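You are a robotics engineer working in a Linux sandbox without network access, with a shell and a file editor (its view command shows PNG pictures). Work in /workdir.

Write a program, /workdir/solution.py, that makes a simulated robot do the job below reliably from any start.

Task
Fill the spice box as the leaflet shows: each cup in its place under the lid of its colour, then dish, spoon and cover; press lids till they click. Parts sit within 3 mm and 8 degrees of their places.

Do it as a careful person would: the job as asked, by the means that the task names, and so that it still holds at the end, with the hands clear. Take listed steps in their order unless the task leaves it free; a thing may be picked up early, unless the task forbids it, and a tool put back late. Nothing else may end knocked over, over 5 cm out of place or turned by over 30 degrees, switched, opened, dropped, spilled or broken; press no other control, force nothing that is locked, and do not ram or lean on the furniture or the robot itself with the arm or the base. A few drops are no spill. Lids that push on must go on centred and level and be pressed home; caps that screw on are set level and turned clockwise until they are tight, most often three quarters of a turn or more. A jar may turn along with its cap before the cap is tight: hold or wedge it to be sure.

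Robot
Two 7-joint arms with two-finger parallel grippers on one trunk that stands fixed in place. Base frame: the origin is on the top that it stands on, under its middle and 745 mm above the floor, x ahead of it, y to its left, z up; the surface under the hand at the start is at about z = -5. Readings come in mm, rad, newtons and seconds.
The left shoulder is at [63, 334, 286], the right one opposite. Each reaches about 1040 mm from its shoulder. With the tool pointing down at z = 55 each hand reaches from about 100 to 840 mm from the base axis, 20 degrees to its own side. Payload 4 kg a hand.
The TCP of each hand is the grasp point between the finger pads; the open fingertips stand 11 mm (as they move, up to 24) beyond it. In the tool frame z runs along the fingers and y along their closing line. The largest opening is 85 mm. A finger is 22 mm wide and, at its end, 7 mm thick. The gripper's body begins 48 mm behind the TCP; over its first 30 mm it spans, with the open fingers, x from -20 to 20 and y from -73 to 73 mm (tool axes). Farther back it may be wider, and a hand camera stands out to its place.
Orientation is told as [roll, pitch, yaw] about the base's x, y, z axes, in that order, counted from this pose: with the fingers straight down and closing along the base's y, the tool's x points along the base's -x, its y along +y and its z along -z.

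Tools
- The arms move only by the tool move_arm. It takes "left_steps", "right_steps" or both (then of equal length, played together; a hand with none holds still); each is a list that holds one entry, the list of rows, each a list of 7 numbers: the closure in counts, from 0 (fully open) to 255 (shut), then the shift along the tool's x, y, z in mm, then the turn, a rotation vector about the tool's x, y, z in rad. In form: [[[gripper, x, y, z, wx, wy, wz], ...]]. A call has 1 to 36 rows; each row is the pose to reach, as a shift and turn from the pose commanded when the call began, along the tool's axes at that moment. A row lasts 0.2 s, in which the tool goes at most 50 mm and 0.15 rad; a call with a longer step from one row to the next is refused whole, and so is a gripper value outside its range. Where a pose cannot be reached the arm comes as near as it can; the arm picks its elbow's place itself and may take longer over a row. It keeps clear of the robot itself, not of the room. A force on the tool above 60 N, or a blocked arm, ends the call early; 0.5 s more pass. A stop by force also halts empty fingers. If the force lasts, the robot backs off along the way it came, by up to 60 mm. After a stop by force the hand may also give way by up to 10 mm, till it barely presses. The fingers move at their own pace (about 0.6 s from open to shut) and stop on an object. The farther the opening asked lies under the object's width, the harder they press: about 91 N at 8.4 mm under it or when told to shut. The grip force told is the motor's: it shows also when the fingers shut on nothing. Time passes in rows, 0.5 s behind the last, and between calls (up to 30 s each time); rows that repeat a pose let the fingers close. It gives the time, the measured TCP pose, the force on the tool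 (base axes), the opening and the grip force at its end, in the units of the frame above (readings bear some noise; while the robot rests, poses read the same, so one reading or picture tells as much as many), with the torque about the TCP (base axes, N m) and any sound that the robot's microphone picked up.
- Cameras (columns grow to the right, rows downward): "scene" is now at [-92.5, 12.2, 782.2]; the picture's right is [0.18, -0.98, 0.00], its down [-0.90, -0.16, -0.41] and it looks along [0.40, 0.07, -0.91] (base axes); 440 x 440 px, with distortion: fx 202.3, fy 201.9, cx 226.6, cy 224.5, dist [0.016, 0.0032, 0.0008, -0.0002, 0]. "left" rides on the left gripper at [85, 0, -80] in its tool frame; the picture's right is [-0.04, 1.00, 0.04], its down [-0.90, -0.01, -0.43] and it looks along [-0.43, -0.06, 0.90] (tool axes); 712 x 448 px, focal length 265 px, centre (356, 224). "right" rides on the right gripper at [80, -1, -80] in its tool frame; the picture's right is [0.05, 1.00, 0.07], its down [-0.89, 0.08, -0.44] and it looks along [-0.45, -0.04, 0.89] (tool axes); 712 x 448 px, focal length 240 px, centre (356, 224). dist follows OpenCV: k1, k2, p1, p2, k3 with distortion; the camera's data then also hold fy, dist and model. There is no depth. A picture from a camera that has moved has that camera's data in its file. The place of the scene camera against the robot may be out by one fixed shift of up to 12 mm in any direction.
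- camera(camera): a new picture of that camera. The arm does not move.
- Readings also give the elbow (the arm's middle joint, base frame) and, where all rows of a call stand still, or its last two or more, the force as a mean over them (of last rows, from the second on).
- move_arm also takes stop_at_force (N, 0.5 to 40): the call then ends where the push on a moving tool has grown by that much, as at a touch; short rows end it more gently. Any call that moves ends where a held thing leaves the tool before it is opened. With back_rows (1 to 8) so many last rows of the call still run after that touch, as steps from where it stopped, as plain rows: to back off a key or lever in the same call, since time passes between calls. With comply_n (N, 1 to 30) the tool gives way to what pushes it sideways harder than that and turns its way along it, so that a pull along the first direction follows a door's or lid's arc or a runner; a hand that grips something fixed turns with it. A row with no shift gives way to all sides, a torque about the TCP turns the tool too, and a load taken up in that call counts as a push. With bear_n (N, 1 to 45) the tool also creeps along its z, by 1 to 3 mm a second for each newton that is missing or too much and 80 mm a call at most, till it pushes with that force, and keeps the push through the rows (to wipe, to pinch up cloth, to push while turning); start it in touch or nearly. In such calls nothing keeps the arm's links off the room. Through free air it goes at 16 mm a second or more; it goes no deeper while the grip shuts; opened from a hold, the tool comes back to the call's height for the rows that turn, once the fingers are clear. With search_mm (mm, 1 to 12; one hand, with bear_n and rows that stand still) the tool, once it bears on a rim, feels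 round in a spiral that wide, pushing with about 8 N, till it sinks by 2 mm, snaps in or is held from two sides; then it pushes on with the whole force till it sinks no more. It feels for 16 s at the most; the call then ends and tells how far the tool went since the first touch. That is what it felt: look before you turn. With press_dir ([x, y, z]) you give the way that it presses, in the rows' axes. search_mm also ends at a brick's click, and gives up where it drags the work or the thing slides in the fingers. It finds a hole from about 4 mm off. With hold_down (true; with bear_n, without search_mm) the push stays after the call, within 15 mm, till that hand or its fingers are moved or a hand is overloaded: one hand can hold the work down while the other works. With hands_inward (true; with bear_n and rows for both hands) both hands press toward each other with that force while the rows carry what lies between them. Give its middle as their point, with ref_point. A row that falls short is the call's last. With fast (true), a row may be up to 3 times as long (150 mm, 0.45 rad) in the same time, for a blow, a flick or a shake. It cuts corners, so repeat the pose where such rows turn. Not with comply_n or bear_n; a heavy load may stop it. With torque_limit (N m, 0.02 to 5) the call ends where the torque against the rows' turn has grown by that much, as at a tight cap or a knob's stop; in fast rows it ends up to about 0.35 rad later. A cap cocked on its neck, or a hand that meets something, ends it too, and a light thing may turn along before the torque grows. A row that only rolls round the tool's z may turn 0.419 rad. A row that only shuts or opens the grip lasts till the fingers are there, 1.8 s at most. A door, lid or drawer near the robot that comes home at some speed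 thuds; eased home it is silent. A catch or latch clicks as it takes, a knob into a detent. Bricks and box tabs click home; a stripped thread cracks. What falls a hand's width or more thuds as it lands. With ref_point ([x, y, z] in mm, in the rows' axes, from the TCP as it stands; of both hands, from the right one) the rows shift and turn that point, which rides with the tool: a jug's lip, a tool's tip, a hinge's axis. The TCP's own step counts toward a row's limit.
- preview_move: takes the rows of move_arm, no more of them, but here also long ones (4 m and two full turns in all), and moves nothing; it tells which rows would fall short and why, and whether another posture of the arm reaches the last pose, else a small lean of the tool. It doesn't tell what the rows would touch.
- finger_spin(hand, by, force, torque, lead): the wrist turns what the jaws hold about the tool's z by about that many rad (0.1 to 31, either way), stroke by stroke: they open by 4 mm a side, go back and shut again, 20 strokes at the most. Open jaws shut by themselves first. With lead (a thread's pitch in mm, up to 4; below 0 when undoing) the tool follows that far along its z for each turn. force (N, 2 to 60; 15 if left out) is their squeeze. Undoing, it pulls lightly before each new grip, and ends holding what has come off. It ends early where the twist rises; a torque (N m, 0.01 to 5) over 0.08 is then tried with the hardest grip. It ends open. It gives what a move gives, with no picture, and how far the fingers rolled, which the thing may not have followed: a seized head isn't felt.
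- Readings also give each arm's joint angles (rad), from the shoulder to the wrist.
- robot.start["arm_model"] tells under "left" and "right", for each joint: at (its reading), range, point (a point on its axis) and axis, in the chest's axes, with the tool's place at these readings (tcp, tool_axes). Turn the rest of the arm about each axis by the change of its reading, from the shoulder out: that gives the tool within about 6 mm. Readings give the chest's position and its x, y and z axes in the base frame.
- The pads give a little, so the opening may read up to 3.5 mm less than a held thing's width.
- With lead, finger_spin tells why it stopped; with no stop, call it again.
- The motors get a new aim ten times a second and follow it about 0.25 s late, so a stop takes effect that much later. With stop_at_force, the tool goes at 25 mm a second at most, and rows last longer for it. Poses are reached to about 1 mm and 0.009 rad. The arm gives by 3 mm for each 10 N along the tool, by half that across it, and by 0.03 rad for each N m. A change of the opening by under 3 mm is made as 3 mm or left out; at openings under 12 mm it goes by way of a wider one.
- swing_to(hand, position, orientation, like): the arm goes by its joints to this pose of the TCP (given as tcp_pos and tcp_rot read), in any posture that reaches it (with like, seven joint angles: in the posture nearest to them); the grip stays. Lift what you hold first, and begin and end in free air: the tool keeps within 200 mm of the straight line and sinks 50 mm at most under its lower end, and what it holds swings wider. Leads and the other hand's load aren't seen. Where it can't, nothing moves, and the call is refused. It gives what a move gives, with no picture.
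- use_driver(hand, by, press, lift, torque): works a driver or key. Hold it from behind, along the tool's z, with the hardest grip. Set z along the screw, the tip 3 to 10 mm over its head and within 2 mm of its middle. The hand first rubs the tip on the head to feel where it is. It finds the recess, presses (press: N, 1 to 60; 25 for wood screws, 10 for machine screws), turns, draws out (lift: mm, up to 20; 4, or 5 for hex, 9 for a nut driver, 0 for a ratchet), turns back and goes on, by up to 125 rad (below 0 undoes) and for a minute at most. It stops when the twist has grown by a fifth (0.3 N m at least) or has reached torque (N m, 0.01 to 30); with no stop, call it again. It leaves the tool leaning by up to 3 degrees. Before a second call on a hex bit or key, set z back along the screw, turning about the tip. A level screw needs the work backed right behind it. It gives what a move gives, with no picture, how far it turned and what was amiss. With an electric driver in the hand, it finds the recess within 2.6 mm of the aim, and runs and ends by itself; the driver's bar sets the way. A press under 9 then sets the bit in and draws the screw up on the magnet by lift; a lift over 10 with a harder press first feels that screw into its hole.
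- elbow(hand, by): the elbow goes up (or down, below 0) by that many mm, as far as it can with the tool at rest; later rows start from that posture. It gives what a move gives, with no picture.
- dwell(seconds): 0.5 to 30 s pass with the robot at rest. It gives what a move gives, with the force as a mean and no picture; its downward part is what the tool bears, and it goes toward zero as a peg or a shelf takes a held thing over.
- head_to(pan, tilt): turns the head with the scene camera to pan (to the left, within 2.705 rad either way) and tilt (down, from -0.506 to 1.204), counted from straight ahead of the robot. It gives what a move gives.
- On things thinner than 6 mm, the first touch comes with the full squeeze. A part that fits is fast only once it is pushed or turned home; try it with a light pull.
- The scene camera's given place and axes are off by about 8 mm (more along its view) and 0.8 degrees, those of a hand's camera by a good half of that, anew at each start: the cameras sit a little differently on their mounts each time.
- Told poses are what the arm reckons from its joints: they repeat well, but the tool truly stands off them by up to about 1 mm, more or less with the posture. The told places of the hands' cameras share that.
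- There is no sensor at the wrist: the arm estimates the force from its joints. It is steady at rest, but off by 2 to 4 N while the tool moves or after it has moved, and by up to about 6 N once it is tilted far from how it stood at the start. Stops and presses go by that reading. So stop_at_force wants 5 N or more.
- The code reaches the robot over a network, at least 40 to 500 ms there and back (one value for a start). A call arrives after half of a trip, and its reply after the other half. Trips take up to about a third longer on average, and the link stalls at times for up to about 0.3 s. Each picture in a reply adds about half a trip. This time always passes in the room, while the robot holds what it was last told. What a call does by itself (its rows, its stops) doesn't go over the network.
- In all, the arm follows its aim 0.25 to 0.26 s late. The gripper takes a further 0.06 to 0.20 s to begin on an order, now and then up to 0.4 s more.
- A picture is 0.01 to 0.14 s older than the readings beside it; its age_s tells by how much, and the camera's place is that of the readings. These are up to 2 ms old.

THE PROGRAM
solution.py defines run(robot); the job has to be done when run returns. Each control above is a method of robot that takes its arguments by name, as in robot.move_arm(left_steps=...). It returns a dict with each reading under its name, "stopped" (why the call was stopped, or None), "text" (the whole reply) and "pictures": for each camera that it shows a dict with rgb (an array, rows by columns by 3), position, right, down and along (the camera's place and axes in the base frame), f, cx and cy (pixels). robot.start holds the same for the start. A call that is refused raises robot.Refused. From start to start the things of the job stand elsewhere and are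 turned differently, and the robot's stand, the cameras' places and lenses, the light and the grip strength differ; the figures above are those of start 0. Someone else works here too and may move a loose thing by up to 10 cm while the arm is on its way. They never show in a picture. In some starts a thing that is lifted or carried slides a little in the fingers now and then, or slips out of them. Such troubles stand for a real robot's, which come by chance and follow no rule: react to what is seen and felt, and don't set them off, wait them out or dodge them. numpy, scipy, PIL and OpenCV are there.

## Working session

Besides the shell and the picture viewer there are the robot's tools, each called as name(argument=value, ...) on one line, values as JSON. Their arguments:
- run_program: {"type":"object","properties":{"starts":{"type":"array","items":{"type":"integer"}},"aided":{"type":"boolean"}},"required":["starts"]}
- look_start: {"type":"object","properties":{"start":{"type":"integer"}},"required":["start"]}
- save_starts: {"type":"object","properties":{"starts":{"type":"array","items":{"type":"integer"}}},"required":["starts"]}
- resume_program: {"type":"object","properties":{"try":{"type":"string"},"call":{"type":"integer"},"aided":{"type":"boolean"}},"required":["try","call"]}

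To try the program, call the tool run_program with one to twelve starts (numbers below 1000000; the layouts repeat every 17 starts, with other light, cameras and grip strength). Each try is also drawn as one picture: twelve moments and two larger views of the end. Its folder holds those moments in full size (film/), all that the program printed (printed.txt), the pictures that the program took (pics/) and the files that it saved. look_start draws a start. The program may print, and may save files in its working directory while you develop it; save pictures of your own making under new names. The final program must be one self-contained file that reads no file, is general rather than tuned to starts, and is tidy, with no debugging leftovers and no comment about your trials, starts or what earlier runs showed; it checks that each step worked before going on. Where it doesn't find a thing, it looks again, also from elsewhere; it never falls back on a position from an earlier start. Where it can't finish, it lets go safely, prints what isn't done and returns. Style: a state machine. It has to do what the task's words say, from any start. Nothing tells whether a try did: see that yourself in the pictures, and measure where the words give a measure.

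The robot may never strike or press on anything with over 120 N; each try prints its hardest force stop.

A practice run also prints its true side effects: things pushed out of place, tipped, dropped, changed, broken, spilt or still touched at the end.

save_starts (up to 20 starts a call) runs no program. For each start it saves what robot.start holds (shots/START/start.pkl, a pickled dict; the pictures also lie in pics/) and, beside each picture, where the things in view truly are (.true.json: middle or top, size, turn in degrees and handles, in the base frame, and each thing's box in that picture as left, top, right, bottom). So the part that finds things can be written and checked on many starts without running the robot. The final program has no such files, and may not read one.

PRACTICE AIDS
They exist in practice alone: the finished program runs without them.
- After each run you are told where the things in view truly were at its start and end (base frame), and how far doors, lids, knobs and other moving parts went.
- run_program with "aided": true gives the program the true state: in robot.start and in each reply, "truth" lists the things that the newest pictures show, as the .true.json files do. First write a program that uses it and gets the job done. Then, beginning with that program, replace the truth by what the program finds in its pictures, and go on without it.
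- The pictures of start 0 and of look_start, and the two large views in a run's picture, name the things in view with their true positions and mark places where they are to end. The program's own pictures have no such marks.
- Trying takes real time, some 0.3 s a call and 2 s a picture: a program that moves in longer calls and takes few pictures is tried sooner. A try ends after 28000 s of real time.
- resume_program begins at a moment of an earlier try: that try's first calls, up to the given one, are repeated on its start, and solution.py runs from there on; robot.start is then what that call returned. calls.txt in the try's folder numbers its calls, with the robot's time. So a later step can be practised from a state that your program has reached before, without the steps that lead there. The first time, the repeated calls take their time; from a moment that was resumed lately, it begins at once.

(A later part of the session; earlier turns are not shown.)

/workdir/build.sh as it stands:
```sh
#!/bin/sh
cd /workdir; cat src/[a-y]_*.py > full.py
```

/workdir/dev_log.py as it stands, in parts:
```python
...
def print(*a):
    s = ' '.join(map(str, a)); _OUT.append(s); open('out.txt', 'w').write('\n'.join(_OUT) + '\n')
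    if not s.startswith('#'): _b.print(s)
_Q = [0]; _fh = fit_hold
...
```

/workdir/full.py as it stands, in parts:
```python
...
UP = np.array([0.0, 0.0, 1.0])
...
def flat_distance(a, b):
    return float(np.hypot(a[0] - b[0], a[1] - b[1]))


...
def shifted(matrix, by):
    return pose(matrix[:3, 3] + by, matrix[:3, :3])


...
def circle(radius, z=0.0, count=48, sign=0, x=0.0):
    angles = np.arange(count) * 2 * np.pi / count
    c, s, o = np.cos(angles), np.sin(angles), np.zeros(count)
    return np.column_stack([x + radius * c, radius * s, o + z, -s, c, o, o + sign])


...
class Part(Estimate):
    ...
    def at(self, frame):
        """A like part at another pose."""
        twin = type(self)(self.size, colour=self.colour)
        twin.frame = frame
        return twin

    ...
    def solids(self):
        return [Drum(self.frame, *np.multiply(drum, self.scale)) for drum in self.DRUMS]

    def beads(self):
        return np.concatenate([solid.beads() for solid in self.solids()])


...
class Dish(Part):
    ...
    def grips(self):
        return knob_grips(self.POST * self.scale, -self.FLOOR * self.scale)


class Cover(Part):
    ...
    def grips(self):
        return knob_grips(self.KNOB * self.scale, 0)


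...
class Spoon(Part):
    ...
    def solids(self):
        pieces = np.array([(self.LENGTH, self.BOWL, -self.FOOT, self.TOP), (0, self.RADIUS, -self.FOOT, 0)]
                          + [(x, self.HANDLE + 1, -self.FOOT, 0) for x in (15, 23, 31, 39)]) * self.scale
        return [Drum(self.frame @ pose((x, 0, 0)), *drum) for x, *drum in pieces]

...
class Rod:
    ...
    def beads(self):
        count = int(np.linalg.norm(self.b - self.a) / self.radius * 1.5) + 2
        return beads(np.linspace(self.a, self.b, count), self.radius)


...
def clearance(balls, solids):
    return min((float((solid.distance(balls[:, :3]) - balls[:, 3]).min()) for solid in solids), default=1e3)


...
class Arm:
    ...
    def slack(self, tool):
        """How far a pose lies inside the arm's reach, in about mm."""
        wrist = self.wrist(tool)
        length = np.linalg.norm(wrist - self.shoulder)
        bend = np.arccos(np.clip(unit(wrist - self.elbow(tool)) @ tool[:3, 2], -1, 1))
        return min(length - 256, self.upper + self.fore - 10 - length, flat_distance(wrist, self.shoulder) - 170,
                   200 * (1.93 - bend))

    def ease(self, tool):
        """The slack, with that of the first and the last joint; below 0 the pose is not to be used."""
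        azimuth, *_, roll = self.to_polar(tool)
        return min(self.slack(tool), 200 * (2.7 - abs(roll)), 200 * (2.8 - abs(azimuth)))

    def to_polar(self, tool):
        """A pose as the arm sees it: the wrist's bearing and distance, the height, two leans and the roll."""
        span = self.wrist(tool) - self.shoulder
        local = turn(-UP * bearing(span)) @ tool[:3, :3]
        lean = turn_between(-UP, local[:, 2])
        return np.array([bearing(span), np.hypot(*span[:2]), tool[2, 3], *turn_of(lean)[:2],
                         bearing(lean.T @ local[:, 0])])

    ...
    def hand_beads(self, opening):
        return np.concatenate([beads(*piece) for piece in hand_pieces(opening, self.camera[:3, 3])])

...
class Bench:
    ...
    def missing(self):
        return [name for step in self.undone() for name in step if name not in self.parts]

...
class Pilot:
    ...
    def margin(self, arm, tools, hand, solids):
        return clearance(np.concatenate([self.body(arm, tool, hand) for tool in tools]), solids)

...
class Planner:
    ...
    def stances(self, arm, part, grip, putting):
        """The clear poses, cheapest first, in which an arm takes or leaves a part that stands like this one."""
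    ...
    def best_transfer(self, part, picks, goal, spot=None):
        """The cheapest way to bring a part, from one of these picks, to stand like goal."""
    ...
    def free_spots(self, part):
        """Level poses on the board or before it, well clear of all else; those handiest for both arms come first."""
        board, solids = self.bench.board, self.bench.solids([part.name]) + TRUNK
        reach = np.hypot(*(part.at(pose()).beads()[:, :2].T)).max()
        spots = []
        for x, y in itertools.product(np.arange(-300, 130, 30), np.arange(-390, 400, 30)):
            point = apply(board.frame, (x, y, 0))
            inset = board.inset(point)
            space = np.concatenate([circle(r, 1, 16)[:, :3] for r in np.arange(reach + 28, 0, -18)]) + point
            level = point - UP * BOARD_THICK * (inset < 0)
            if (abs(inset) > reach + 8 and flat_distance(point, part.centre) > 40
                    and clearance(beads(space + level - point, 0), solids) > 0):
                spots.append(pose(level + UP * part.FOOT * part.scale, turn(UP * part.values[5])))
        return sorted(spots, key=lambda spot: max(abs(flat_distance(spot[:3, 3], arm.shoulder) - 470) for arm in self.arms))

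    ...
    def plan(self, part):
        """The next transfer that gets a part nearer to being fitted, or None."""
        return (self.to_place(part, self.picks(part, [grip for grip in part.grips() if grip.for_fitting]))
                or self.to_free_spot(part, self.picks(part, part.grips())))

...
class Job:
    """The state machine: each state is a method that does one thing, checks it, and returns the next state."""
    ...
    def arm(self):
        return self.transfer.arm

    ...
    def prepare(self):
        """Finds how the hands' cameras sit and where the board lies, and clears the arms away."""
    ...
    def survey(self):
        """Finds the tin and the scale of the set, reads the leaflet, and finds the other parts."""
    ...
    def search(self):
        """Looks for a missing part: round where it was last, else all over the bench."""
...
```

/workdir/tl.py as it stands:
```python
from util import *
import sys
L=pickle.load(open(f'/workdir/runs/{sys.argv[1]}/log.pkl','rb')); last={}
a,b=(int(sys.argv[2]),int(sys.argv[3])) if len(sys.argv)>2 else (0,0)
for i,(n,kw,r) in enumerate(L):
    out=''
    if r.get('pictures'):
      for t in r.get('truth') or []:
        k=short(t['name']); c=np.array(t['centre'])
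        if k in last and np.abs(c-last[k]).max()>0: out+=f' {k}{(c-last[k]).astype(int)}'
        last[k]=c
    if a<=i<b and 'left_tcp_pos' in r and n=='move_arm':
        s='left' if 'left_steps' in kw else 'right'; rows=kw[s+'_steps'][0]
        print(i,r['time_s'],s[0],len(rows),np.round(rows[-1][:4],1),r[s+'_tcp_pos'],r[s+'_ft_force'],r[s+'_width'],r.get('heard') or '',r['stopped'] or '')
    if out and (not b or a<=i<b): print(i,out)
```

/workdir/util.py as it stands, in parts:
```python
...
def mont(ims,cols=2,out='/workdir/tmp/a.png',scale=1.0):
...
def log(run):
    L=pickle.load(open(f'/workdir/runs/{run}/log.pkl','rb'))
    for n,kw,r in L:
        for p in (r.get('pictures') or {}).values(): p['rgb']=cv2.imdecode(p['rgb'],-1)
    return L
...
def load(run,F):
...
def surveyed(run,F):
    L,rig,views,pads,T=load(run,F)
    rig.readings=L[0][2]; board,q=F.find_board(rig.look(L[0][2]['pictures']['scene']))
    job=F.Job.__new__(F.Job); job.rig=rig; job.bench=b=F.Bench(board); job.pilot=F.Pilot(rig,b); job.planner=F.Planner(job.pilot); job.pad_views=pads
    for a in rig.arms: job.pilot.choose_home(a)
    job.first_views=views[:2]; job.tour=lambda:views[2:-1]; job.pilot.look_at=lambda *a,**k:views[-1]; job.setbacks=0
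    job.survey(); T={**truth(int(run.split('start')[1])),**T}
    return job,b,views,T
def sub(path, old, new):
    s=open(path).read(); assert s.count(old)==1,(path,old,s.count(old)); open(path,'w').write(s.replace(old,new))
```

run_program(starts=[0,1,2,3], aided=true)

```text
start 0: the program ran to its end; ended at 136 s after 67 calls; force stops 0; side effects: none; picture: runs/016_start0/film.png
truly, at the start (base frame, mm): spice tin middle [398.0, 21.0, 35.0], turned -91.0 degrees; yellow turmeric cup middle [165.0, 290.0, 11.0], turned -86.0 degrees; red chilli cup middle [426.0, 461.0, 17.0], turned 118.0 degrees; green coriander cup middle [117.0, 193.0, 11.0], turned -115.0 degrees; white ginger cup middle [498.0, 371.0, 18.0], turned -107.0 degrees; blue mustard cup middle [255.0, 152.0, 18.0], turned -2.0 degrees; orange cumin cup middle [368.0, 372.0, 18.0], turned -27.0 degrees; black pepper cup middle [253.0, 405.0, 18.0], turned 49.0 degrees; inner dish middle [423.0, 242.0, 11.0], turned -28.0 degrees; brass spice spoon middle [266.0, 64.0, 8.0], turned -93.0 degrees; yellow cup lid middle [311.0, -324.0, 12.0], turned 177.0 degrees; red cup lid middle [554.0, -286.0, 4.0], turned 50.0 degrees; green cup lid middle [175.0, -98.0, 9.0], turned 85.0 degrees; white cup lid middle [100.0, -203.0, 4.0], turned 148.0 degrees; blue cup lid middle [199.0, -292.0, 12.0], turned -107.0 degrees; orange cup lid middle [379.0, -283.0, 12.0], turned -77.0 degrees
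truly, at the end (base frame, mm): spice tin middle [398.0, 21.0, 35.0], turned -91.0 degrees; yellow turmeric cup middle [165.0, 290.0, 11.0], turned -86.0 degrees; red chilli cup middle [426.0, 461.0, 17.0], turned 118.0 degrees; green coriander cup middle [117.0, 193.0, 11.0], turned -115.0 degrees; white ginger cup middle [498.0, 371.0, 18.0], turned -107.0 degrees; blue mustard cup middle [255.0, 152.0, 18.0], turned -2.0 degrees; orange cumin cup middle [368.0, 372.0, 18.0], turned -27.0 degrees; black pepper cup middle [253.0, 405.0, 18.0], turned 49.0 degrees; inner dish middle [423.0, 242.0, 11.0], turned -28.0 degrees; brass spice spoon middle [266.0, 64.0, 8.0], turned -93.0 degrees; yellow cup lid middle [311.0, -324.0, 12.0], turned 177.0 degrees; red cup lid middle [554.0, -286.0, 4.0], turned 50.0 degrees; green cup lid middle [175.0, -98.0, 9.0], turned 85.0 degrees; white cup lid middle [100.0, -203.0, 4.0], turned 148.0 degrees; blue cup lid middle [199.0, -292.0, 12.0], turned -107.0 degrees; orange cup lid middle [379.0, -283.0, 12.0], turned -77.0 degrees
Setback in approach: the right arm finds no way to the yellow cup
Setback in approach: the right arm finds no way to the yellow cup
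Setback in approach: the right arm finds no way to the yellow cup
Setback in approach: the right arm finds no way to the yellow cup
Setback in approach: the right arm finds no way to the yellow cup
Setback in approach: the right arm finds no way to the yellow cup
Setback in approach: the right arm finds no way to the yellow cup
Setback in approach: the right arm finds no way to the yellow cup
Setback in approach: the right arm finds no way to the yellow cup
Setback in approach: the right arm finds no way to the yellow cup
Setback in approach: the right arm finds no way to the yellow cup
Not fitted: yellow cup, red cup, green cup, white cup, blue cup, orange cup, black cup, yellow lid, red lid, green lid, white lid, blue lid, orange lid, black lid, dish, spoon, cover.

start 1: the program ran to its end; ended at 272 s after 136 calls; force stops 0; side effects: none; picture: runs/016_start1/film.png
truly, at the start (base frame, mm): spice tin middle [367.0, 121.0, 45.0], turned 98.0 degrees; yellow turmeric cup middle [264.0, 229.0, 26.0], turned 17.0 degrees; red chilli cup middle [436.0, 537.0, 23.0], turned 80.0 degrees; green coriander cup middle [170.0, 340.0, 18.0], turned -148.0 degrees; white ginger cup middle [240.0, 292.0, 26.0], turned 173.0 degrees; blue mustard cup middle [343.0, 462.0, 26.0], turned 60.0 degrees; orange cumin cup middle [123.0, 443.0, 18.0], turned -56.0 degrees; black pepper cup middle [525.0, 493.0, 24.0], turned -54.0 degrees; inner dish middle [398.0, 327.0, 16.0], turned 101.0 degrees; brass spice spoon middle [227.0, 131.0, 13.0], turned -96.0 degrees; yellow cup lid middle [236.0, -28.0, 18.0], turned 14.0 degrees; red cup lid middle [503.0, -234.0, 17.0], turned -124.0 degrees; green cup lid middle [401.0, -231.0, 18.0], turned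 -114.0 degrees; white cup lid middle [203.0, -194.0, 18.0], turned -175.0 degrees; blue cup lid middle [319.0, -283.0, 15.0], turned 82.0 degrees; orange cup lid middle [143.0, -3.0, 11.0], turned -54.0 degrees
truly, at the end (base frame, mm): spice tin middle [395.0, 90.0, 45.0], turned 100.0 degrees; yellow turmeric cup middle [150.0, 28.0, 22.0], turned -8.0 degrees; red chilli cup middle [436.0, 537.0, 23.0], turned 80.0 degrees; green coriander cup middle [170.0, 340.0, 18.0], turned -148.0 degrees; white ginger cup middle [240.0, 292.0, 26.0], turned 173.0 degrees; blue mustard cup middle [343.0, 462.0, 26.0], turned 60.0 degrees; black pepper cup middle [525.0, 493.0, 24.0], turned -54.0 degrees; inner dish middle [398.0, 327.0, 16.0], turned 101.0 degrees; brass spice spoon middle [227.0, 131.0, 13.0], turned -96.0 degrees; yellow cup lid middle [236.0, -28.0, 18.0], turned 14.0 degrees; red cup lid middle [503.0, -234.0, 17.0], turned -124.0 degrees; green cup lid middle [401.0, -231.0, 18.0], turned -114.0 degrees; white cup lid middle [203.0, -194.0, 18.0], turned -175.0 degrees; blue cup lid middle [319.0, -283.0, 15.0], turned 82.0 degrees; orange cup lid middle [137.0, -20.0, 11.0], turned -47.0 degrees; black cup lid middle [120.0, -126.0, 11.0], turned -117.0 degrees
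Setback in sight: the box is no longer where it was
Setback in set_down: the yellow cup met something 20 mm over its place
Setback in set_down: the yellow cup met something 20 mm over its place
Setback in set_down: the yellow cup met something 20 mm over its place
Setback in set_down: the yellow cup met something 21 mm over its place
Setback in set_down: the yellow cup met something 21 mm over its place
Setback in set_down: the yellow cup met something 21 mm over its place
Setback in set_down: the yellow cup met something 21 mm over its place
Setback in set_down: the yellow cup met something 21 mm over its place
Setback in set_down: the yellow cup met something 21 mm over its place
Setback in set_down: the yellow cup met something 20 mm over its place
Not fitted: yellow cup, red cup, green cup, white cup, blue cup, orange cup, black cup, yellow lid, red lid, green lid, white lid, blue lid, orange lid, black lid, dish, spoon, cover.

start 2: the program ran to its end; ended at 588 s after 276 calls; force stops 0; side effects: none; picture: runs/016_start2/film.png
truly, at the start (base frame, mm): spice tin middle [351.0, -11.0, 37.0], turned -89.0 degrees; yellow turmeric cup middle [11.0, 182.0, 11.0], turned -143.0 degrees; red chilli cup middle [351.0, 394.0, 19.0], turned -18.0 degrees; green coriander cup middle [254.0, 256.0, 19.0], turned -119.0 degrees; white ginger cup middle [217.0, 71.0, 19.0], turned 43.0 degrees; blue mustard cup middle [305.0, 316.0, 19.0], turned -179.0 degrees; orange cumin cup middle [475.0, 337.0, 19.0], turned 13.0 degrees; black pepper cup middle [255.0, 137.0, 19.0], turned -144.0 degrees; inner dish middle [394.0, 172.0, 11.0], turned 79.0 degrees; brass spice spoon middle [221.0, -4.0, 7.0], turned 80.0 degrees; yellow cup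 lid middle [200.0, -247.0, 12.0], turned -177.0 degrees; red cup lid middle [553.0, -325.0, 4.0], turned -138.0 degrees; green cup lid middle [224.0, -370.0, 12.0], turned 86.0 degrees; white cup lid middle [333.0, -354.0, 12.0], turned 128.0 degrees; blue cup lid middle [242.0, -103.0, 12.0], turned 42.0 degrees; orange cup lid middle [114.0, -139.0, 4.0], turned 152.0 degrees
truly, at the end (base frame, mm): spice tin middle [363.0, -17.0, 37.0], turned -91.0 degrees; yellow turmeric cup middle [367.0, -19.0, 23.0], turned 155.0 degrees; red chilli cup middle [394.0, -60.0, 23.0], turned -68.0 degrees; green coriander cup middle [415.0, -10.0, 23.0], turned -146.0 degrees; white ginger cup middle [339.0, 30.0, 31.0], turned 45.0 degrees; blue mustard cup middle [315.0, -12.0, 45.0], turned 22.0 degrees; orange cumin cup middle [475.0, 337.0, 19.0], turned 13.0 degrees; black pepper cup middle [255.0, 137.0, 19.0], turned -144.0 degrees; inner dish middle [394.0, 172.0, 11.0], turned 79.0 degrees; brass spice spoon middle [221.0, -4.0, 7.0], turned 80.0 degrees; yellow cup lid middle [200.0, -247.0, 12.0], turned -177.0 degrees; red cup lid middle [553.0, -325.0, 4.0], turned -138.0 degrees; green cup lid middle [224.0, -370.0, 12.0], turned 86.0 degrees; white cup lid middle [333.0, -354.0, 12.0], turned 128.0 degrees; blue cup lid middle [242.0, -103.0, 12.0], turned 42.0 degrees; orange cup lid middle [114.0, -139.0, 4.0], turned 152.0 degrees
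Setback in sight: the box is no longer where it was
Setback in carry: the right arm was stopped on its way: stopped in row 7 (right hand): the held thing left the tool; the commanded pose is now the measured one
Setback in set_down: the blue cup met something 50 mm over its place
Setback in set_down: the blue cup met something 52 mm over its place
Setback in set_down: the blue cup met something 52 mm over its place
Setback in carry: the right arm was stopped on its way: stopped in row 4 (right hand): the held thing left the tool; the commanded pose is now the measured one
Setback in set_down: the blue cup met something 50 mm over its place
Setback in sight: the blue cup has slid in the fingers
Setback in set_down: the blue cup met something 54 mm over its place
Setback in set_down: the blue cup met something 4 mm over its place
Setback in set_down: the blue cup met something 51 mm over its place
Not fitted: white cup, blue cup, orange cup, black cup, yellow lid, red lid, green lid, white lid, blue lid, orange lid, black lid, dish, spoon, cover.

start 3: the program ran to its end; ended at 723 s after 413 calls; force stops 0; side effects: none; picture: runs/016_start3/film.png
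truly, at the start (base frame, mm): spice tin middle [406.0, -255.0, 42.0], turned -66.0 degrees; yellow turmeric cup middle [180.0, 12.0, 23.0], turned -49.0 degrees; red chilli cup middle [383.0, 145.0, 23.0], turned -144.0 degrees; green coriander cup middle [139.0, -190.0, 16.0], turned 101.0 degrees; white ginger cup middle [287.0, 29.0, 23.0], turned 37.0 degrees; blue mustard cup middle [190.0, 109.0, 23.0], turned 70.0 degrees; orange cumin cup middle [242.0, -198.0, 23.0], turned 116.0 degrees; black pepper cup middle [470.0, 77.0, 23.0], turned -69.0 degrees; inner dish middle [388.0, -60.0, 14.0], turned -48.0 degrees; brass spice spoon middle [258.0, -304.0, 10.0], turned 89.0 degrees; yellow cup lid middle [270.0, -401.0, 16.0], turned -29.0 degrees; red cup lid middle [519.0, -695.0, 15.0], turned 57.0 degrees; blue cup lid middle [382.0, -623.0, 16.0], turned 67.0 degrees; orange cup lid middle [448.0, -636.0, 16.0], turned 11.0 degrees; black cup lid middle [147.0, -665.0, 8.0], turned 5.0 degrees; spice tin cover middle [408.0, -479.0, 21.0], turned -88.0 degrees
truly, at the end (base frame, mm): spice tin middle [406.0, -254.0, 42.0], turned -66.0 degrees; inner dish middle [406.0, -254.0, 73.0], turned -77.0 degrees; brass spice spoon middle [258.0, -304.0, 10.0], turned 89.0 degrees; spice tin cover middle [408.0, -479.0, 21.0], turned -88.0 degrees
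Setback in choose: no hand can get at the spoon
Setback in approach: the spoon lies a little differently
Setback in choose: no hand can get at the spoon
Setback in choose: no hand can get at the spoon
Setback in choose: no hand can get at the spoon
Setback in choose: no hand can get at the spoon
Setback in choose: no hand can get at the spoon
Setback in choose: no hand can get at the spoon
Setback in choose: no hand can get at the spoon
Setback in choose: no hand can get at the spoon
Setback in choose: no hand can get at the spoon
Not fitted: spoon, cover.
```

```bash
cd /workdir; python - <<'E'
from util import sub
sub('dev_log.py',"if not s.startswith('#'): _b.print(s)","if not s.startswith(('#', 'Setback')): _b.print(s[-600:] if 'Trace' in s or 'File' in s else s[:50])")
E
grep -v choose runs/016_start2/out.txt | cut -c1-150 | head -60; python - <<'E'
from util import *
L=pickle.load(open('runs/016_start0/log.pkl','rb'))
for i,(n,kw,r) in enumerate(L[-12:]): print(n, r['text'][:300] if n=='preview_move' else '')
E
```

```text
#0 82s survey s 0.998 n 18
#43 115s approach err[0.  0.2 0.7] tilt 0/0 sup 0.62
#46 123s grasp width 5.2 f 54.5
#52 129s sight hold [ 0.1  0.6 -0.5] q 0.50 held err[-0.5 -0.4  0. ] tilt 1/1 tin err[-0.8 -0.3  0.5] tilt 0/0
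#54 139s set_down dz [ 0.2 -0.1  0.6] F [0.5, -2.1, 1.1] 
#57 142s inspect err[-0.5  0.7 -0.2] tilt 0/0 sup 0.00 off [ 0.  -0.2  0. ]
#58 153s approach err[0.3 0.6 0.3] tilt 1/0 sup 0.78
#63 161s grasp width 5.6 f 54.9
#69 167s sight hold [ 0.2  0.4 -1.4] q 0.65 held err[-0.2 -0.5  0.1] tilt 1/1 tin err[-0.3 -0.3  0.5] tilt 0/0
#71 176s set_down dz [0.1 0.2 0.4] F [0.6, -0.5, 0.9] 
#74 180s inspect err[-0.9 -0.3 -0.2] tilt 0/0 sup 0.00 off [-0.4  0.6  0. ]
#75 195s approach err[0.2 0.6 0.3] tilt 1/0 sup 0.73
#81 203s grasp width 5.6 f 54.8
#87 208s sight hold [-0.5  1.3 -0.1] q 0.49 held err[-0.4 -0.6 -0.7] tilt 0/1 tin err[-0.8  0.   0.5] tilt 0/0
#89 216s set_down dz [ 0.4  0.4 -0.7] F [-0.9, -0.9, 2.5] 
#92 220s inspect err[ 0.   0.3 -0.3] tilt 0/0 sup 0.00 off [-0.   1.5  0. ]
#93 225s approach err[0.1 0.7 0.2] tilt 0/0 sup 0.54
#96 233s grasp width 5.2 f 54.4
#102 236s sight hold [0.1 0.8 0.5] q 0.62 held err[ 0.6  0.1 -0.2] tilt 1/0 tin err[-12.5   6.9   0.4] tilt 0/0
Setback in sight: the box is no longer where it was
#103 240s recover 
Setback in carry: the right arm was stopped on its way: stopped in row 7 (right hand): the held thing left the tool; the commanded pose is now the mea
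#107 247s recover 
#109 256s search_box 
#115 356s search s 0.998 n 17
#162 368s approach err[ 0.2 -0.2  0.2] tilt 1/0 sup 0.78
#165 376s grasp width 5.6 f 55.1
#171 381s sight hold [ 0.7 -0.3 -1.8] q 0.69 held err[ 0.4 -0.6  0.7] tilt 2/1 tin err[ 1.5 -0.4 -1.7] tilt 0/0
#173 386s set_down dz [ 4.3 -1.8 49.5] F [-1.3, -1.9, 1.8] 
Setback in set_down: the blue cup met something 50 mm over its place
#174 389s recover 
#178 391s sight hold [-0.3 -2.2 -1.1] q 0.53 held err[-0.8 -1.1  1. ] tilt 1/4 tin err[ 1.1  0.1 -1.7] tilt 0/0
#180 397s set_down dz [ 4.  -1.9 51.3] F [-1.3, -1.5, 4.2] 
Setback in set_down: the blue cup met something 52 mm over its place
#181 400s recover 
#185 402s sight hold [-0.1  0.2  0.8] q 0.55 held err[-0.8 -0.5  1. ] tilt 1/4 tin err[ 1.3 -0.8 -1.6] tilt 0/0
#187 408s set_down dz [ 4.9 -1.  51.4] F [-1.0, -2.2, 3.4] 
Setback in set_down: the blue cup met something 52 mm over its place
#188 411s recover 
#193 420s sight hold [ 0.5  0.4 -0.4] q 0.58 held err[0.  1.3 0.8] tilt 1/4 tin err[ 1.3 -0.8 -1.6] tilt 0/0
#195 428s set_down dz [ 0.4 -0.5  2.4] F [-0.6, -1.4, 1.0] 
#198 438s approach err[-0.4  0.5  0.3] tilt 1/0 sup 0.82
#201 447s grasp width 5.2 f 54.6
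Setback in carry: the right arm was stopped on its way: stopped in row 4 (right hand): the held thing left the tool; the commanded pose is now the mea
#207 451s recover 
#209 463s search s 0.998 n 17
#216 482s approach err[0.4 0.3 0.4] tilt 2/0 sup 0.83
#222 490s grasp width 5.2 f 54.2
#228 495s sight hold [-1.1  0.5 -3.1] q 0.60 held err[-0.4  1.5  0.6] tilt 3/2 tin err[ 1.1  0.3 -1.5] tilt 0/0
#230 500s set_down dz [ 4.8 -3.2 50.1] F [1.3, 0.2, 2.6] 
Setback in set_down: the blue cup met something 50 mm over its place
#231 503s recover 
#235 505s sight hold [-0.  -2.8 -4.7] q 0.65 held err[0.1 3.1 0.8] tilt 5/6 tin err[ 1.   0.1 -1.4] tilt 0/0
Setback in sight: the blue cup has slid in the fingers
#236 508s recover 
#240 514s sight hold [ 0.  -0.6  1.1] q 0.63 held err[ 2.4 -1.5  0.8] tilt 1/9 tin err[ 0.   0.4 -1.4] tilt 0/0
#242 519s set_down dz [ 2.7 -6.5 53.8] F [1.3, -0.1, 4.5] 
Setback in set_down: the blue cup met something 54 mm over its place
#243 522s recover 
#247 528s sight hold [-0.1  0.9 -0.5] q 0.67 held err[1.3 1.5 0.5] tilt 1/7 tin err[ 0.   0.4 -1.4] tilt 0/0
dwell 
move_arm 
dwell 
move_arm 
dwell 
move_arm 
dwell 
move_arm 
preview_move every row is in reach
move_arm 
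move_arm 
move_arm 
```

```bash
cd /workdir && python tl.py 016_start2 96 116; python tl.py 016_start2 201 216; ls runs/016_start2/pics | grep png | sed -n 26,31p; python - <<'E'
from util import *
import glob
fs=sorted(glob.glob('runs/016_start2/pics/*.png'))
mont([f for f in fs if 103<=int(f.split('/')[-1][:3])<=115 or f.split('/')[-1][:3]=='172'],2)
E
```

```text
97 227.5 r 5 [212.    0.1   0.2  39.3] [195.3, 77.4, 73.0] [-1.0, -0.6, -0.3] 14.0  
98 229.9 r 8 [212.    0.3   0.   19.8] [195.7, 77.9, 53.5] [-1.4, 0.2, -0.2] 14.0  
99 231.4 r 2 [255.   0.   0.   0.] [195.8, 77.9, 53.4] [-1.0, 0.1, -0.2] 5.2  
100 232.8 r 3 [255.   -0.1   0.  -15. ] [195.5, 77.5, 68.2] [-1.1, -0.8, -2.9] 5.2  
102 236.2 r 10 [255.  -29.2 167.  -69.3] [349.0, 6.7, 139.5] [-0.9, -1.1, -1.5] 5.2  
103  tin[12 -7  0] yellow cup[11 -6  0] red cup[10 -8  0] green cup[12 -8  0] white cup[154 -64  86]
105 239.5 r 2 [255.    0.    0.    0.1] [348.8, 6.7, 139.4] [-0.9, -1.1, -1.6] 5.2  
107 243.5 r 17 [ 255.    24.4 -187.8    0.1] [285.9, 25.5, 139.4] [1.0, -3.4, 0.2] 0.0  stopped in row 7 (right hand): the held thing left the tool; the commanded pose is now the measured one
109 246.8 r 2 [237.   0.   0.   0.] [285.9, 25.5, 139.3] [0.8, -3.6, 0.3] 6.0  
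111 250.5 r 8 [   0.   -21.9   63.6 -150.7] [323.9, -30.2, 290.1] [-1.2, -2.0, -0.1] 85.2  
112  white cup[-36  19 -74]
114 256.2 r 19 [ 0.  11.6 50.3 -0.1] [375.8, -31.4, 290.0] [-1.4, -2.4, -0.7] 85.2  
201  blue cup[-18  23 -92]
202 441.1 r 5 [212.    0.4   1.7  43. ] [123.2, -38.6, 65.1] [-0.1, -2.0, -0.9] 14.0  
203 443.6 r 8 [212.   -0.   -0.9  19.8] [122.6, -37.1, 45.6] [-0.3, -1.6, -0.3] 14.0  
204 445.2 r 2 [255.   0.   0.   0.] [122.6, -37.1, 45.6] [-0.3, -1.5, -0.5] 5.2  
205 446.7 r 3 [255.    0.1  -0.  -15. ] [122.8, -37.3, 60.4] [-0.2, -2.9, -2.1] 5.2  
207 448.6 r 13 [255.  182.6  11.3 -77. ] [131.6, -31.7, 112.6] [-1.8, -2.7, -0.5] 0.0  stopped in row 4 (right hand): the held thing left the tool; the commanded pose is now the measured one
209 451.4 r 2 [237.   0.   0.   0.] [131.8, -31.3, 112.5] [-1.6, -2.2, -0.1] 6.0  
211 456.3 r 15 [   0.    15.1  -53.5 -117.5] [128.3, 23.5, 230.5] [0.5, -2.8, -1.7] 84.8  
212  blue cup[-3 -9  0]
214 461.8 r 17 [ 0.  21.  49.   0.1] [96.7, -19.4, 230.2] [0.7, -0.9, 0.2] 84.8  
215 463.4 r 4 [ 0.  -5.   0.7  0. ] [93.9, -23.7, 230.0] [-0.6, -2.1, -0.2] 84.8  
139_right.png
143_right.png
151_left.png
154_left.png
158_left.png
161_left.png
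```

View /workdir/tmp/a.png

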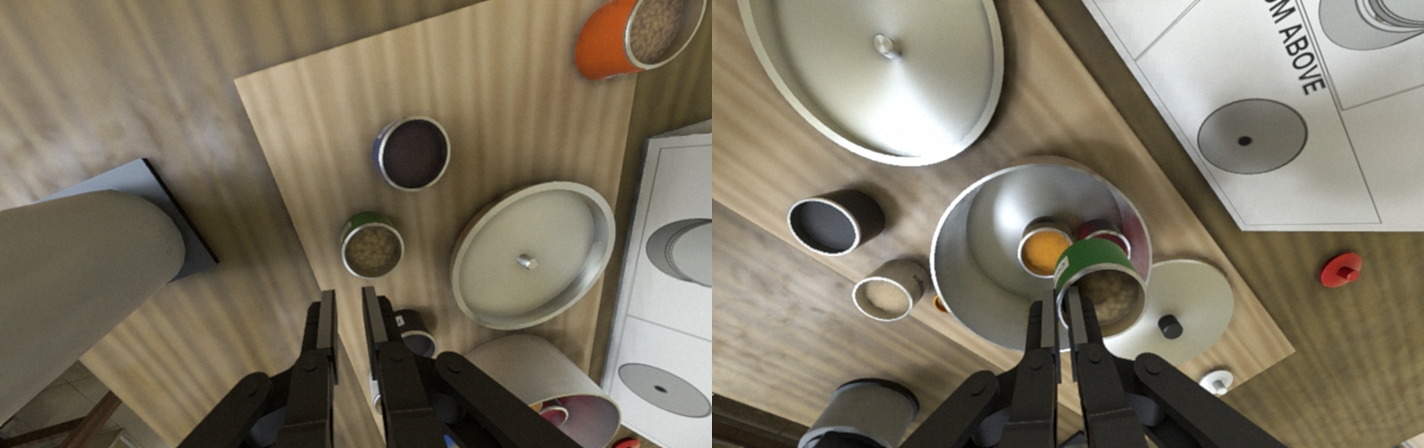

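```bash
cd /workdir && cat > show.py <<'E'
from util import *
import sys
ims=[]
for a in sys.argv[1:]:
    if 'start' in a: L=pickle.load(open(f'/workdir/runs/{a}/log.pkl','rb')); continue
    i=int(a)
    while not L[i][2].get('pictures'): i+=1
    p=list(L[i][2]['pictures'].values())[0]; im=cv2.imdecode(p['rgb'],-1)[...,::-1][20:400,136:576].copy(); cv2.putText(im,str(i),(4,16),0,.6,(0,255,255),2); ims.append(im)
mont(ims,min(3,len(ims)))
E
python show.py 016_start2 112 115 172
```

```text
(no output)
```

View /workdir/tmp/a.png

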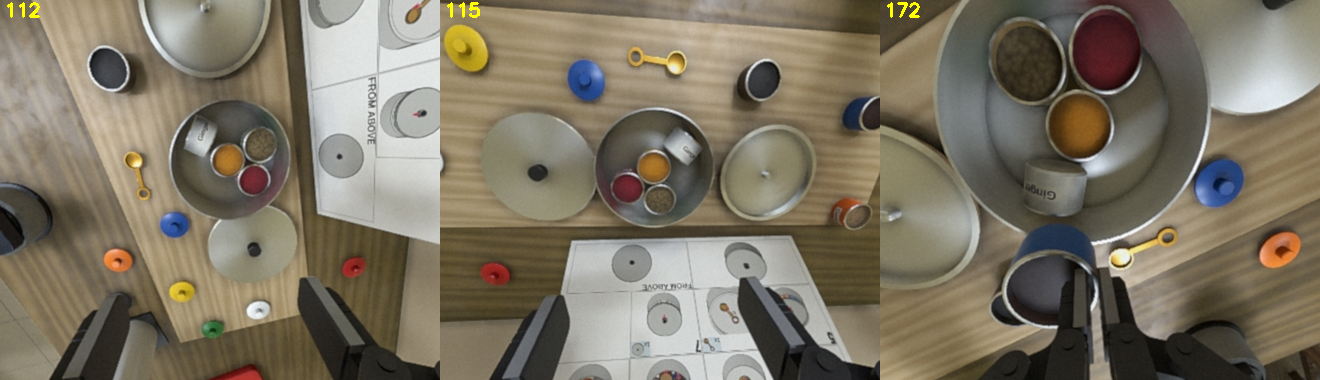

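```bash
cd /workdir && python - <<'E'
from util import sub
sub('src/j_plan.py','circle(r, 1, 16)','circle(r, 4, 24)')
sub('src/j_plan.py','clearance(beads(space + level - point, 0), solids) > 0','clearance(beads(space + level - point, 3), solids) > 0')
E
cat > exp2.py <<'E'


def run(robot):
    job = Job(robot); job.prepare(); job.survey(); b = job.bench
    for k in range(27):
        name, gi = (('black cup', 2), ('white cup', 0), ('blue lid', 0))[k % 3]
        try:
            if name not in b.parts: job.not_found = set(b.missing()) - {name}; job.search()
            if name not in b.parts: continue
            part = b.parts[name]; g = part.grips()[gi]
            picks = {(job.rig.arms[1], g): job.planner.stances(job.rig.arms[1], part, g, False)}
            job.transfer = None
            for spot in job.planner.free_spots(part):
                if flat_distance(spot[:3, 3], part.centre) > 120 and not job.transfer: job.transfer = job.planner.best_transfer(part, picks, part.at(spot), spot)
            if not job.transfer: print('# no transfer'); continue
            print('#---', k, name)
            state = job.approach
            while state.__name__ != 'choose': state = state()
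        except Setback as e:
            print('Setback', e); job.tries = 0
            try:
                state = job.recover
                while state and state.__name__ != 'choose': state = state()
            except Setback as e: print('Setback again', e); return
E
sh build.sh; cat full.py exp2.py dev_log.py > solution.py
```

```text
(no output)
```

run_program(starts=[2], aided=true)

```text
start 2: the program ran to its end; ended at 585 s after 277 calls; force stops 0; side effects: spice cup pepper is still touched; picture: runs/017_start2/film.png
truly, at the start (base frame, mm): spice tin middle [351.0, -11.0, 37.0], turned -89.0 degrees; yellow turmeric cup middle [11.0, 182.0, 11.0], turned -143.0 degrees; red chilli cup middle [351.0, 394.0, 19.0], turned -18.0 degrees; green coriander cup middle [254.0, 256.0, 19.0], turned -119.0 degrees; white ginger cup middle [217.0, 71.0, 19.0], turned 43.0 degrees; blue mustard cup middle [305.0, 316.0, 19.0], turned -179.0 degrees; orange cumin cup middle [475.0, 337.0, 19.0], turned 13.0 degrees; black pepper cup middle [255.0, 137.0, 19.0], turned -144.0 degrees; inner dish middle [394.0, 172.0, 11.0], turned 79.0 degrees; brass spice spoon middle [221.0, -4.0, 7.0], turned 80.0 degrees; yellow cup lid middle [200.0, -247.0, 12.0], turned -177.0 degrees; red cup lid middle [553.0, -325.0, 4.0], turned -138.0 degrees; green cup lid middle [224.0, -370.0, 12.0], turned 86.0 degrees; white cup lid middle [333.0, -354.0, 12.0], turned 128.0 degrees; blue cup lid middle [242.0, -103.0, 12.0], turned 42.0 degrees; orange cup lid middle [114.0, -139.0, 4.0], turned 152.0 degrees
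truly, at the end (base frame, mm): spice tin middle [351.0, -11.0, 37.0], turned -89.0 degrees; yellow turmeric cup middle [11.0, 182.0, 11.0], turned -143.0 degrees; red chilli cup middle [351.0, 394.0, 19.0], turned -18.0 degrees; green coriander cup middle [254.0, 256.0, 19.0], turned -119.0 degrees; white ginger cup middle [115.0, -16.0, 11.0], turned -69.0 degrees; blue mustard cup middle [305.0, 316.0, 19.0], turned -179.0 degrees; orange cumin cup middle [475.0, 337.0, 19.0], turned 13.0 degrees; black pepper cup middle [92.0, 76.0, 98.0], turned 75.0 degrees; inner dish middle [394.0, 172.0, 11.0], turned 79.0 degrees; brass spice spoon middle [221.0, -4.0, 7.0], turned 80.0 degrees; yellow cup lid middle [200.0, -247.0, 12.0], turned -177.0 degrees; red cup lid middle [553.0, -325.0, 4.0], turned -138.0 degrees; green cup lid middle [224.0, -370.0, 12.0], turned 86.0 degrees; white cup lid middle [333.0, -354.0, 12.0], turned 128.0 degrees; blue cup lid middle [243.0, 95.0, 12.0], turned -78.0 degrees; orange cup lid middle [114.0, -139.0, 4.0], turned 152.0 degrees
```

```bash
cd /workdir; grep -E -- '---|sight|Setback' runs/017_start2/out.txt | sed 's/tin err.*//' | cut -c1-110
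```

```text
#--- 0 black cup
#52 123s sight hold [-0.4  0.5 -0.5] q 0.65 held err[-0.1 -0.2  0.7] tilt 0/1 
#--- 1 white cup
#66 153s sight hold [-0.4  0.9  0. ] q 0.64 held err[-0.3 -0.  -0.6] tilt 0/1 
#--- 2 blue lid
#80 183s sight hold [-0.8  0.3 -0.4] q 0.75 held err[-0.7 -0.5 -0.5] tilt 0/1 
#--- 3 black cup
#94 210s sight hold [-0.4  1.3  0.1] q 0.76 held err[0.4 0.2 0.3] tilt 0/1 
#--- 5 blue lid
#108 239s sight hold [-0.8  0.7  2. ] q 0.57 held err[ 0.3 -1.6 -1.2] tilt 2/2 
#--- 6 black cup
#122 266s sight hold [-0.1  0.3 -0.7] q 0.60 held err[-0.5 -0.2  0.4] tilt 1/1 
#--- 8 blue lid
Setback the fingers shut to 0.0 mm on the blue lid
#--- 9 black cup
#145 310s sight hold [-0.4  1.  -0.1] q 0.78 held err[ 0.2 -0.5  0.7] tilt 0/0 
#--- 11 blue lid
#171 367s sight hold [-0.5  2.1 -1. ] q 0.72 held err[-0.2 -0.6 -1.2] tilt 1/1 
#--- 12 black cup
#185 395s sight hold [-0.6  1.6 -0.5] q 0.80 held err[ 0.3 -0.2 -0.5] tilt 1/1 
#--- 14 blue lid
#199 426s sight hold [-0.8  0.9  0.2] q 0.66 held err[-0.4 -1.4 -2.2] tilt 0/2 
#--- 15 black cup
#213 452s sight hold [-0.8  0.8 -1.1] q 0.77 held err[-0.3  0.2  0.5] tilt 1/1 
#--- 17 blue lid
#227 482s sight hold [ 0.3 -1.   1.3] q 0.70 held err[ 0.1 -0.1  0.6] tilt 1/2 
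#--- 18 black cup
#241 510s sight hold [-1.   0.5  0.1] q 0.78 held err[0.1 0.4 0.5] tilt 0/0 
#--- 20 blue lid
#255 542s sight hold [0.4 0.7 0.4] q 0.71 held err[-0.6 -0.3 -0.4] tilt 0/2 
#--- 21 black cup
#269 569s sight hold [-1.1  1.  -0.4] q 0.76 held err[-0.1 -0.4 -0.2] tilt 0/0 
Setback the black cup met something 6 mm over its place
#276 584s sight hold [-0.   6.1 -0.4] q 0.70 held err[-0.7  0.2 -0.3] tilt 0/0 
Setback again the black cup has slid in the fingers
```

```bash
cd /workdir && grep -A6 -- '--- 8 ' runs/017_start2/out.txt | cut -c1-120; python tl.py 017_start2 128 140; python tl.py 017_start2 266 278
```

```text
#--- 8 blue lid
#127 282s approach err[-0.5 -0.6 -0.4] tilt 3/0 sup 0.70
#130 289s grasp width 0.0 f 44.7
Setback the fingers shut to 0.0 mm on the blue lid
#133 294s recover 
#--- 9 black cup
#136 298s approach err[0.  0.2 0.8] tilt 0/0 sup 0.74
129 282.2 r 7 [ 177.   -29.8 -121.2   27.4] [120.7, 73.6, 86.8] [0.0, -1.0, 1.4] 25.6  
130  black cup[  3  30 -85]
131 284.7 r 5 [177.    2.9   0.1  39.9] [120.1, 76.7, 46.6] [-0.3, -3.0, 1.5] 25.6  
132 287.2 r 8 [177.    0.6   0.1  19.6] [120.4, 76.4, 27.4] [0.4, -2.1, 0.6] 25.6  
133 288.9 r 2 [255.   0.   0.   0.] [120.4, 76.3, 27.4] [0.4, -2.0, 0.6] 0.0  
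135 291.8 r 2 [237.   0.   0.   0.] [120.4, 76.3, 27.4] [0.4, -2.1, 0.6] 6.0  
136 294.4 r 9 [237.   -3.7   0.1 -84.8] [120.3, 77.2, 112.4] [-1.3, -3.1, -0.6] 6.0  
138 298.1 r 7 [ 69.   -5.  124.5  13.3] [243.9, 93.5, 99.0] [-1.1, -1.3, 0.2] 62.0  
139  blue lid[ 3 53  0]
266 563.5 r 2 [255.   0.   0.   0.] [226.5, -115.1, 39.5] [-0.3, -0.4, 0.7] 49.7  
267 565.0 r 3 [255.   0.  -0. -15.] [225.9, -115.1, 55.2] [-0.4, -2.5, -3.1] 49.7  
269 569.2 r 13 [ 255.    49.6 -229.2  -70.2] [90.9, 76.5, 124.3] [0.3, -3.3, -0.8] 49.7  
270  black cup[-136  193   85]
271 573.0 r 12 [255.   31.4   0.2  53.4] [122.3, 74.0, 71.0] [-0.9, -0.7, 0.2] 49.1  
272 577.6 r 20 [255.   -0.4   0.3  41.6] [122.9, 73.6, 37.8] [0.3, -1.6, 1.1] 49.1  stopped in row 18 (right hand): the force on the tool changed by as much as was asked; the commanded pose now lies on the row's line, as far along as the tool got
274 581.6 r 9 [255.    0.7   0.  -87.3] [122.5, 73.6, 125.5] [0.4, -1.3, -1.8] 49.1  
276 584.1 r 4 [255.  -30.3  -0.1   0.2] [92.2, 76.1, 124.3] [0.5, -1.4, -0.5] 49.1  
277  black cup[ 2 -1 -6]
```

```bash
cd /workdir && grep -E 'press|true_up' runs/016_start3/out.txt | cut -c1-150;  grep -A22 'choose dish' runs/016_start3/out.txt | cut -c1-130; python tl.py 016_start3 172 186;  cat > t18.py <<'E'
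from util import *
import full as F,time,sys
from full import *
job,b,views,T=surveyed('014_start0',F)
tr=job.planner.plan(b.parts['yellow cup']); arm=tr.arm; print(tr.arm.side,tr.grip.lean,tr.grip.width,arm.to_polar(tr.pick),arm.ease(tr.pick))
hand=arm.hand_beads(tr.grip.opening); S=job.pilot.solids(arm,['yellow cup'])
for h in (0,60,100): print(h,arm.slack(shifted(tr.pick,UP*h)),sorted((round(job.pilot.margin(arm,[shifted(tr.pick,UP*h)],hand,[s]),1),i-len(S),type(s).__name__) for i,s in enumerate(S))[:3])
print([a.to_polar(a.home) for a in job.rig.arms])
E
python t18.py
```

```text
#164 322s press dz [ 0.  -0.3  1.1] F [-0.3, 1.1, 0.9] snap
#183 353s press dz [ 0.   0.  -0.7] F [1.4, 1.7, -0.8] snap
#217 409s press dz [ 0.6 -0.2  1.1] F [1.9, 1.9, 0.7] snap
#237 439s press dz [-0.1  0.5  0.5] F [0.4, -0.3, -1.0] snap
#256 466s press dz [-0.1  0.5  0.7] F [0.2, 0.4, 0.7] snap
#274 493s press dz [-0.4  0.2  0.2] F [1.5, 1.4, 2.2] snap
#291 523s press dz [0.1 0.2 0.9] F [2.3, 0.8, -1.0] snap
#299 547s true_up [-0.8  0.6] [-0.2  1.1] [ 0.5 -0.5] [-1.4  0.8] [-0.6  0.7] [-1.  -0.7] [ 0.1 -0.3]
#313 556s true_up [-0.8  0.6] [-0.1  1.3] [ 0.4 -0.4] [-1.4  0.8] [-0.6  0.7] [-1.  -0.6] [-0.6 -0.2]
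#319 556s choose dish right lean 0 w 12.9 
#319 561s approach err[-0.9 -0.3 -0.1] tilt 0/0 sup 0.82
#322 568s grasp width 12.7 f 52.3
#328 571s sight hold [-0.8  0.9 -0.1] q 0.69 held err[-0.3  0.2 -0.3] tilt 0/1 tin err[-0.3 -0.1  0.5] tilt 0/0
#330 576s set_down dz [ 0.3  0.3 -0.3] F [1.3, 1.0, 2.2] snap
#333 580s inspect err[-0.   0.6  0. ] tilt 0/0 sup 0.00 off [0.3 0.7 0. ]
#334 580s choose 
Setback in choose: no hand can get at the spoon
#334 580s recover 
#334 580s choose 
#334 589s search s 1.071 n 18
#341 589s choose spoon left lean 0 w 8.6 
#341 604s approach err[ 0.7  1.  -0.4] tilt 7/0 sup 0.55
Setback in approach: the spoon lies a little differently
#347 608s recover 
#350 608s choose 
Setback in choose: no hand can get at the spoon
#350 608s recover 
#350 608s choose 
#350 629s search s 1.071 n 18
#360 629s choose 
Setback in choose: no hand can get at the spoon
#360 629s recover 
172  yellow lid[ 28   7 -54]
174 330.3 r 18 [174.  -11.  473.7  61.1] [511.3, -715.2, 91.5] [0.9, -1.2, -2.7] 27.2  
176 332.1 r 5 [174.    8.6  -0.2  35.8] [516.7, -707.2, 56.6] [0.3, -0.5, -1.3] 27.2  
177 334.3 r 8 [174.    5.4   0.3  19.9] [519.9, -703.4, 35.5] [1.2, -0.2, -1.9] 27.2  
178 335.7 r 2 [255.   0.   0.   0.] [519.9, -703.3, 37.0] [1.4, -0.5, -0.8] 16.0  
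179 336.8 r 3 [255.   -3.9   0.  -14.5] [517.2, -706.8, 51.4] [0.7, -0.4, -2.6] 16.0  
181 341.7 r 21 [ 255.  -334.8 -253.    73.3] [414.4, -301.0, 129.4] [1.3, 1.0, -3.2] 16.0  
182  red lid[-105  394   90]
183 344.9 r 12 [255.   30.7  -0.   43.4] [443.8, -292.4, 85.4] [0.4, 1.1, -3.3] 16.0  
184 347.1 r 7 [255.   -0.4   0.7  11.8] [444.7, -292.8, 77.2] [1.8, 0.0, -1.6] 16.0  stopped in row 7 (right hand): the force on the tool changed by as much as was asked; the commanded pose now lies on the row's line, as far along as the tool got
185 348.3 r 3 [255.   -0.1   0.    2.5] [444.8, -293.0, 76.3] [0.9, 0.0, 2.8] 16.0  
right 0 5.447031870324363 [  1.36892221 625.67050819  44.01734182   0.00366193  -0.00230077  -0.03736556] 95.90212157032113
0 95.90212157032113 [(14.8, -6, 'Rod'), (16.2, -8, 'Rod'), (17.6, -7, 'Rod')]
60 86.65391648138188 [(11.4, -7, 'Rod'), (13.7, -6, 'Rod'), (16.2, -8, 'Rod')]
100 77.46718772232089 [(11.3, -7, 'Rod'), (13.6, -6, 'Rod'), (16.2, -8, 'Rod')]
[array([  0.9, 290. , 330. ,   0. ,   0. ,   0. ]), array([ -0.8, 290. , 330. ,   0. ,   0. ,  -0. ])]
```

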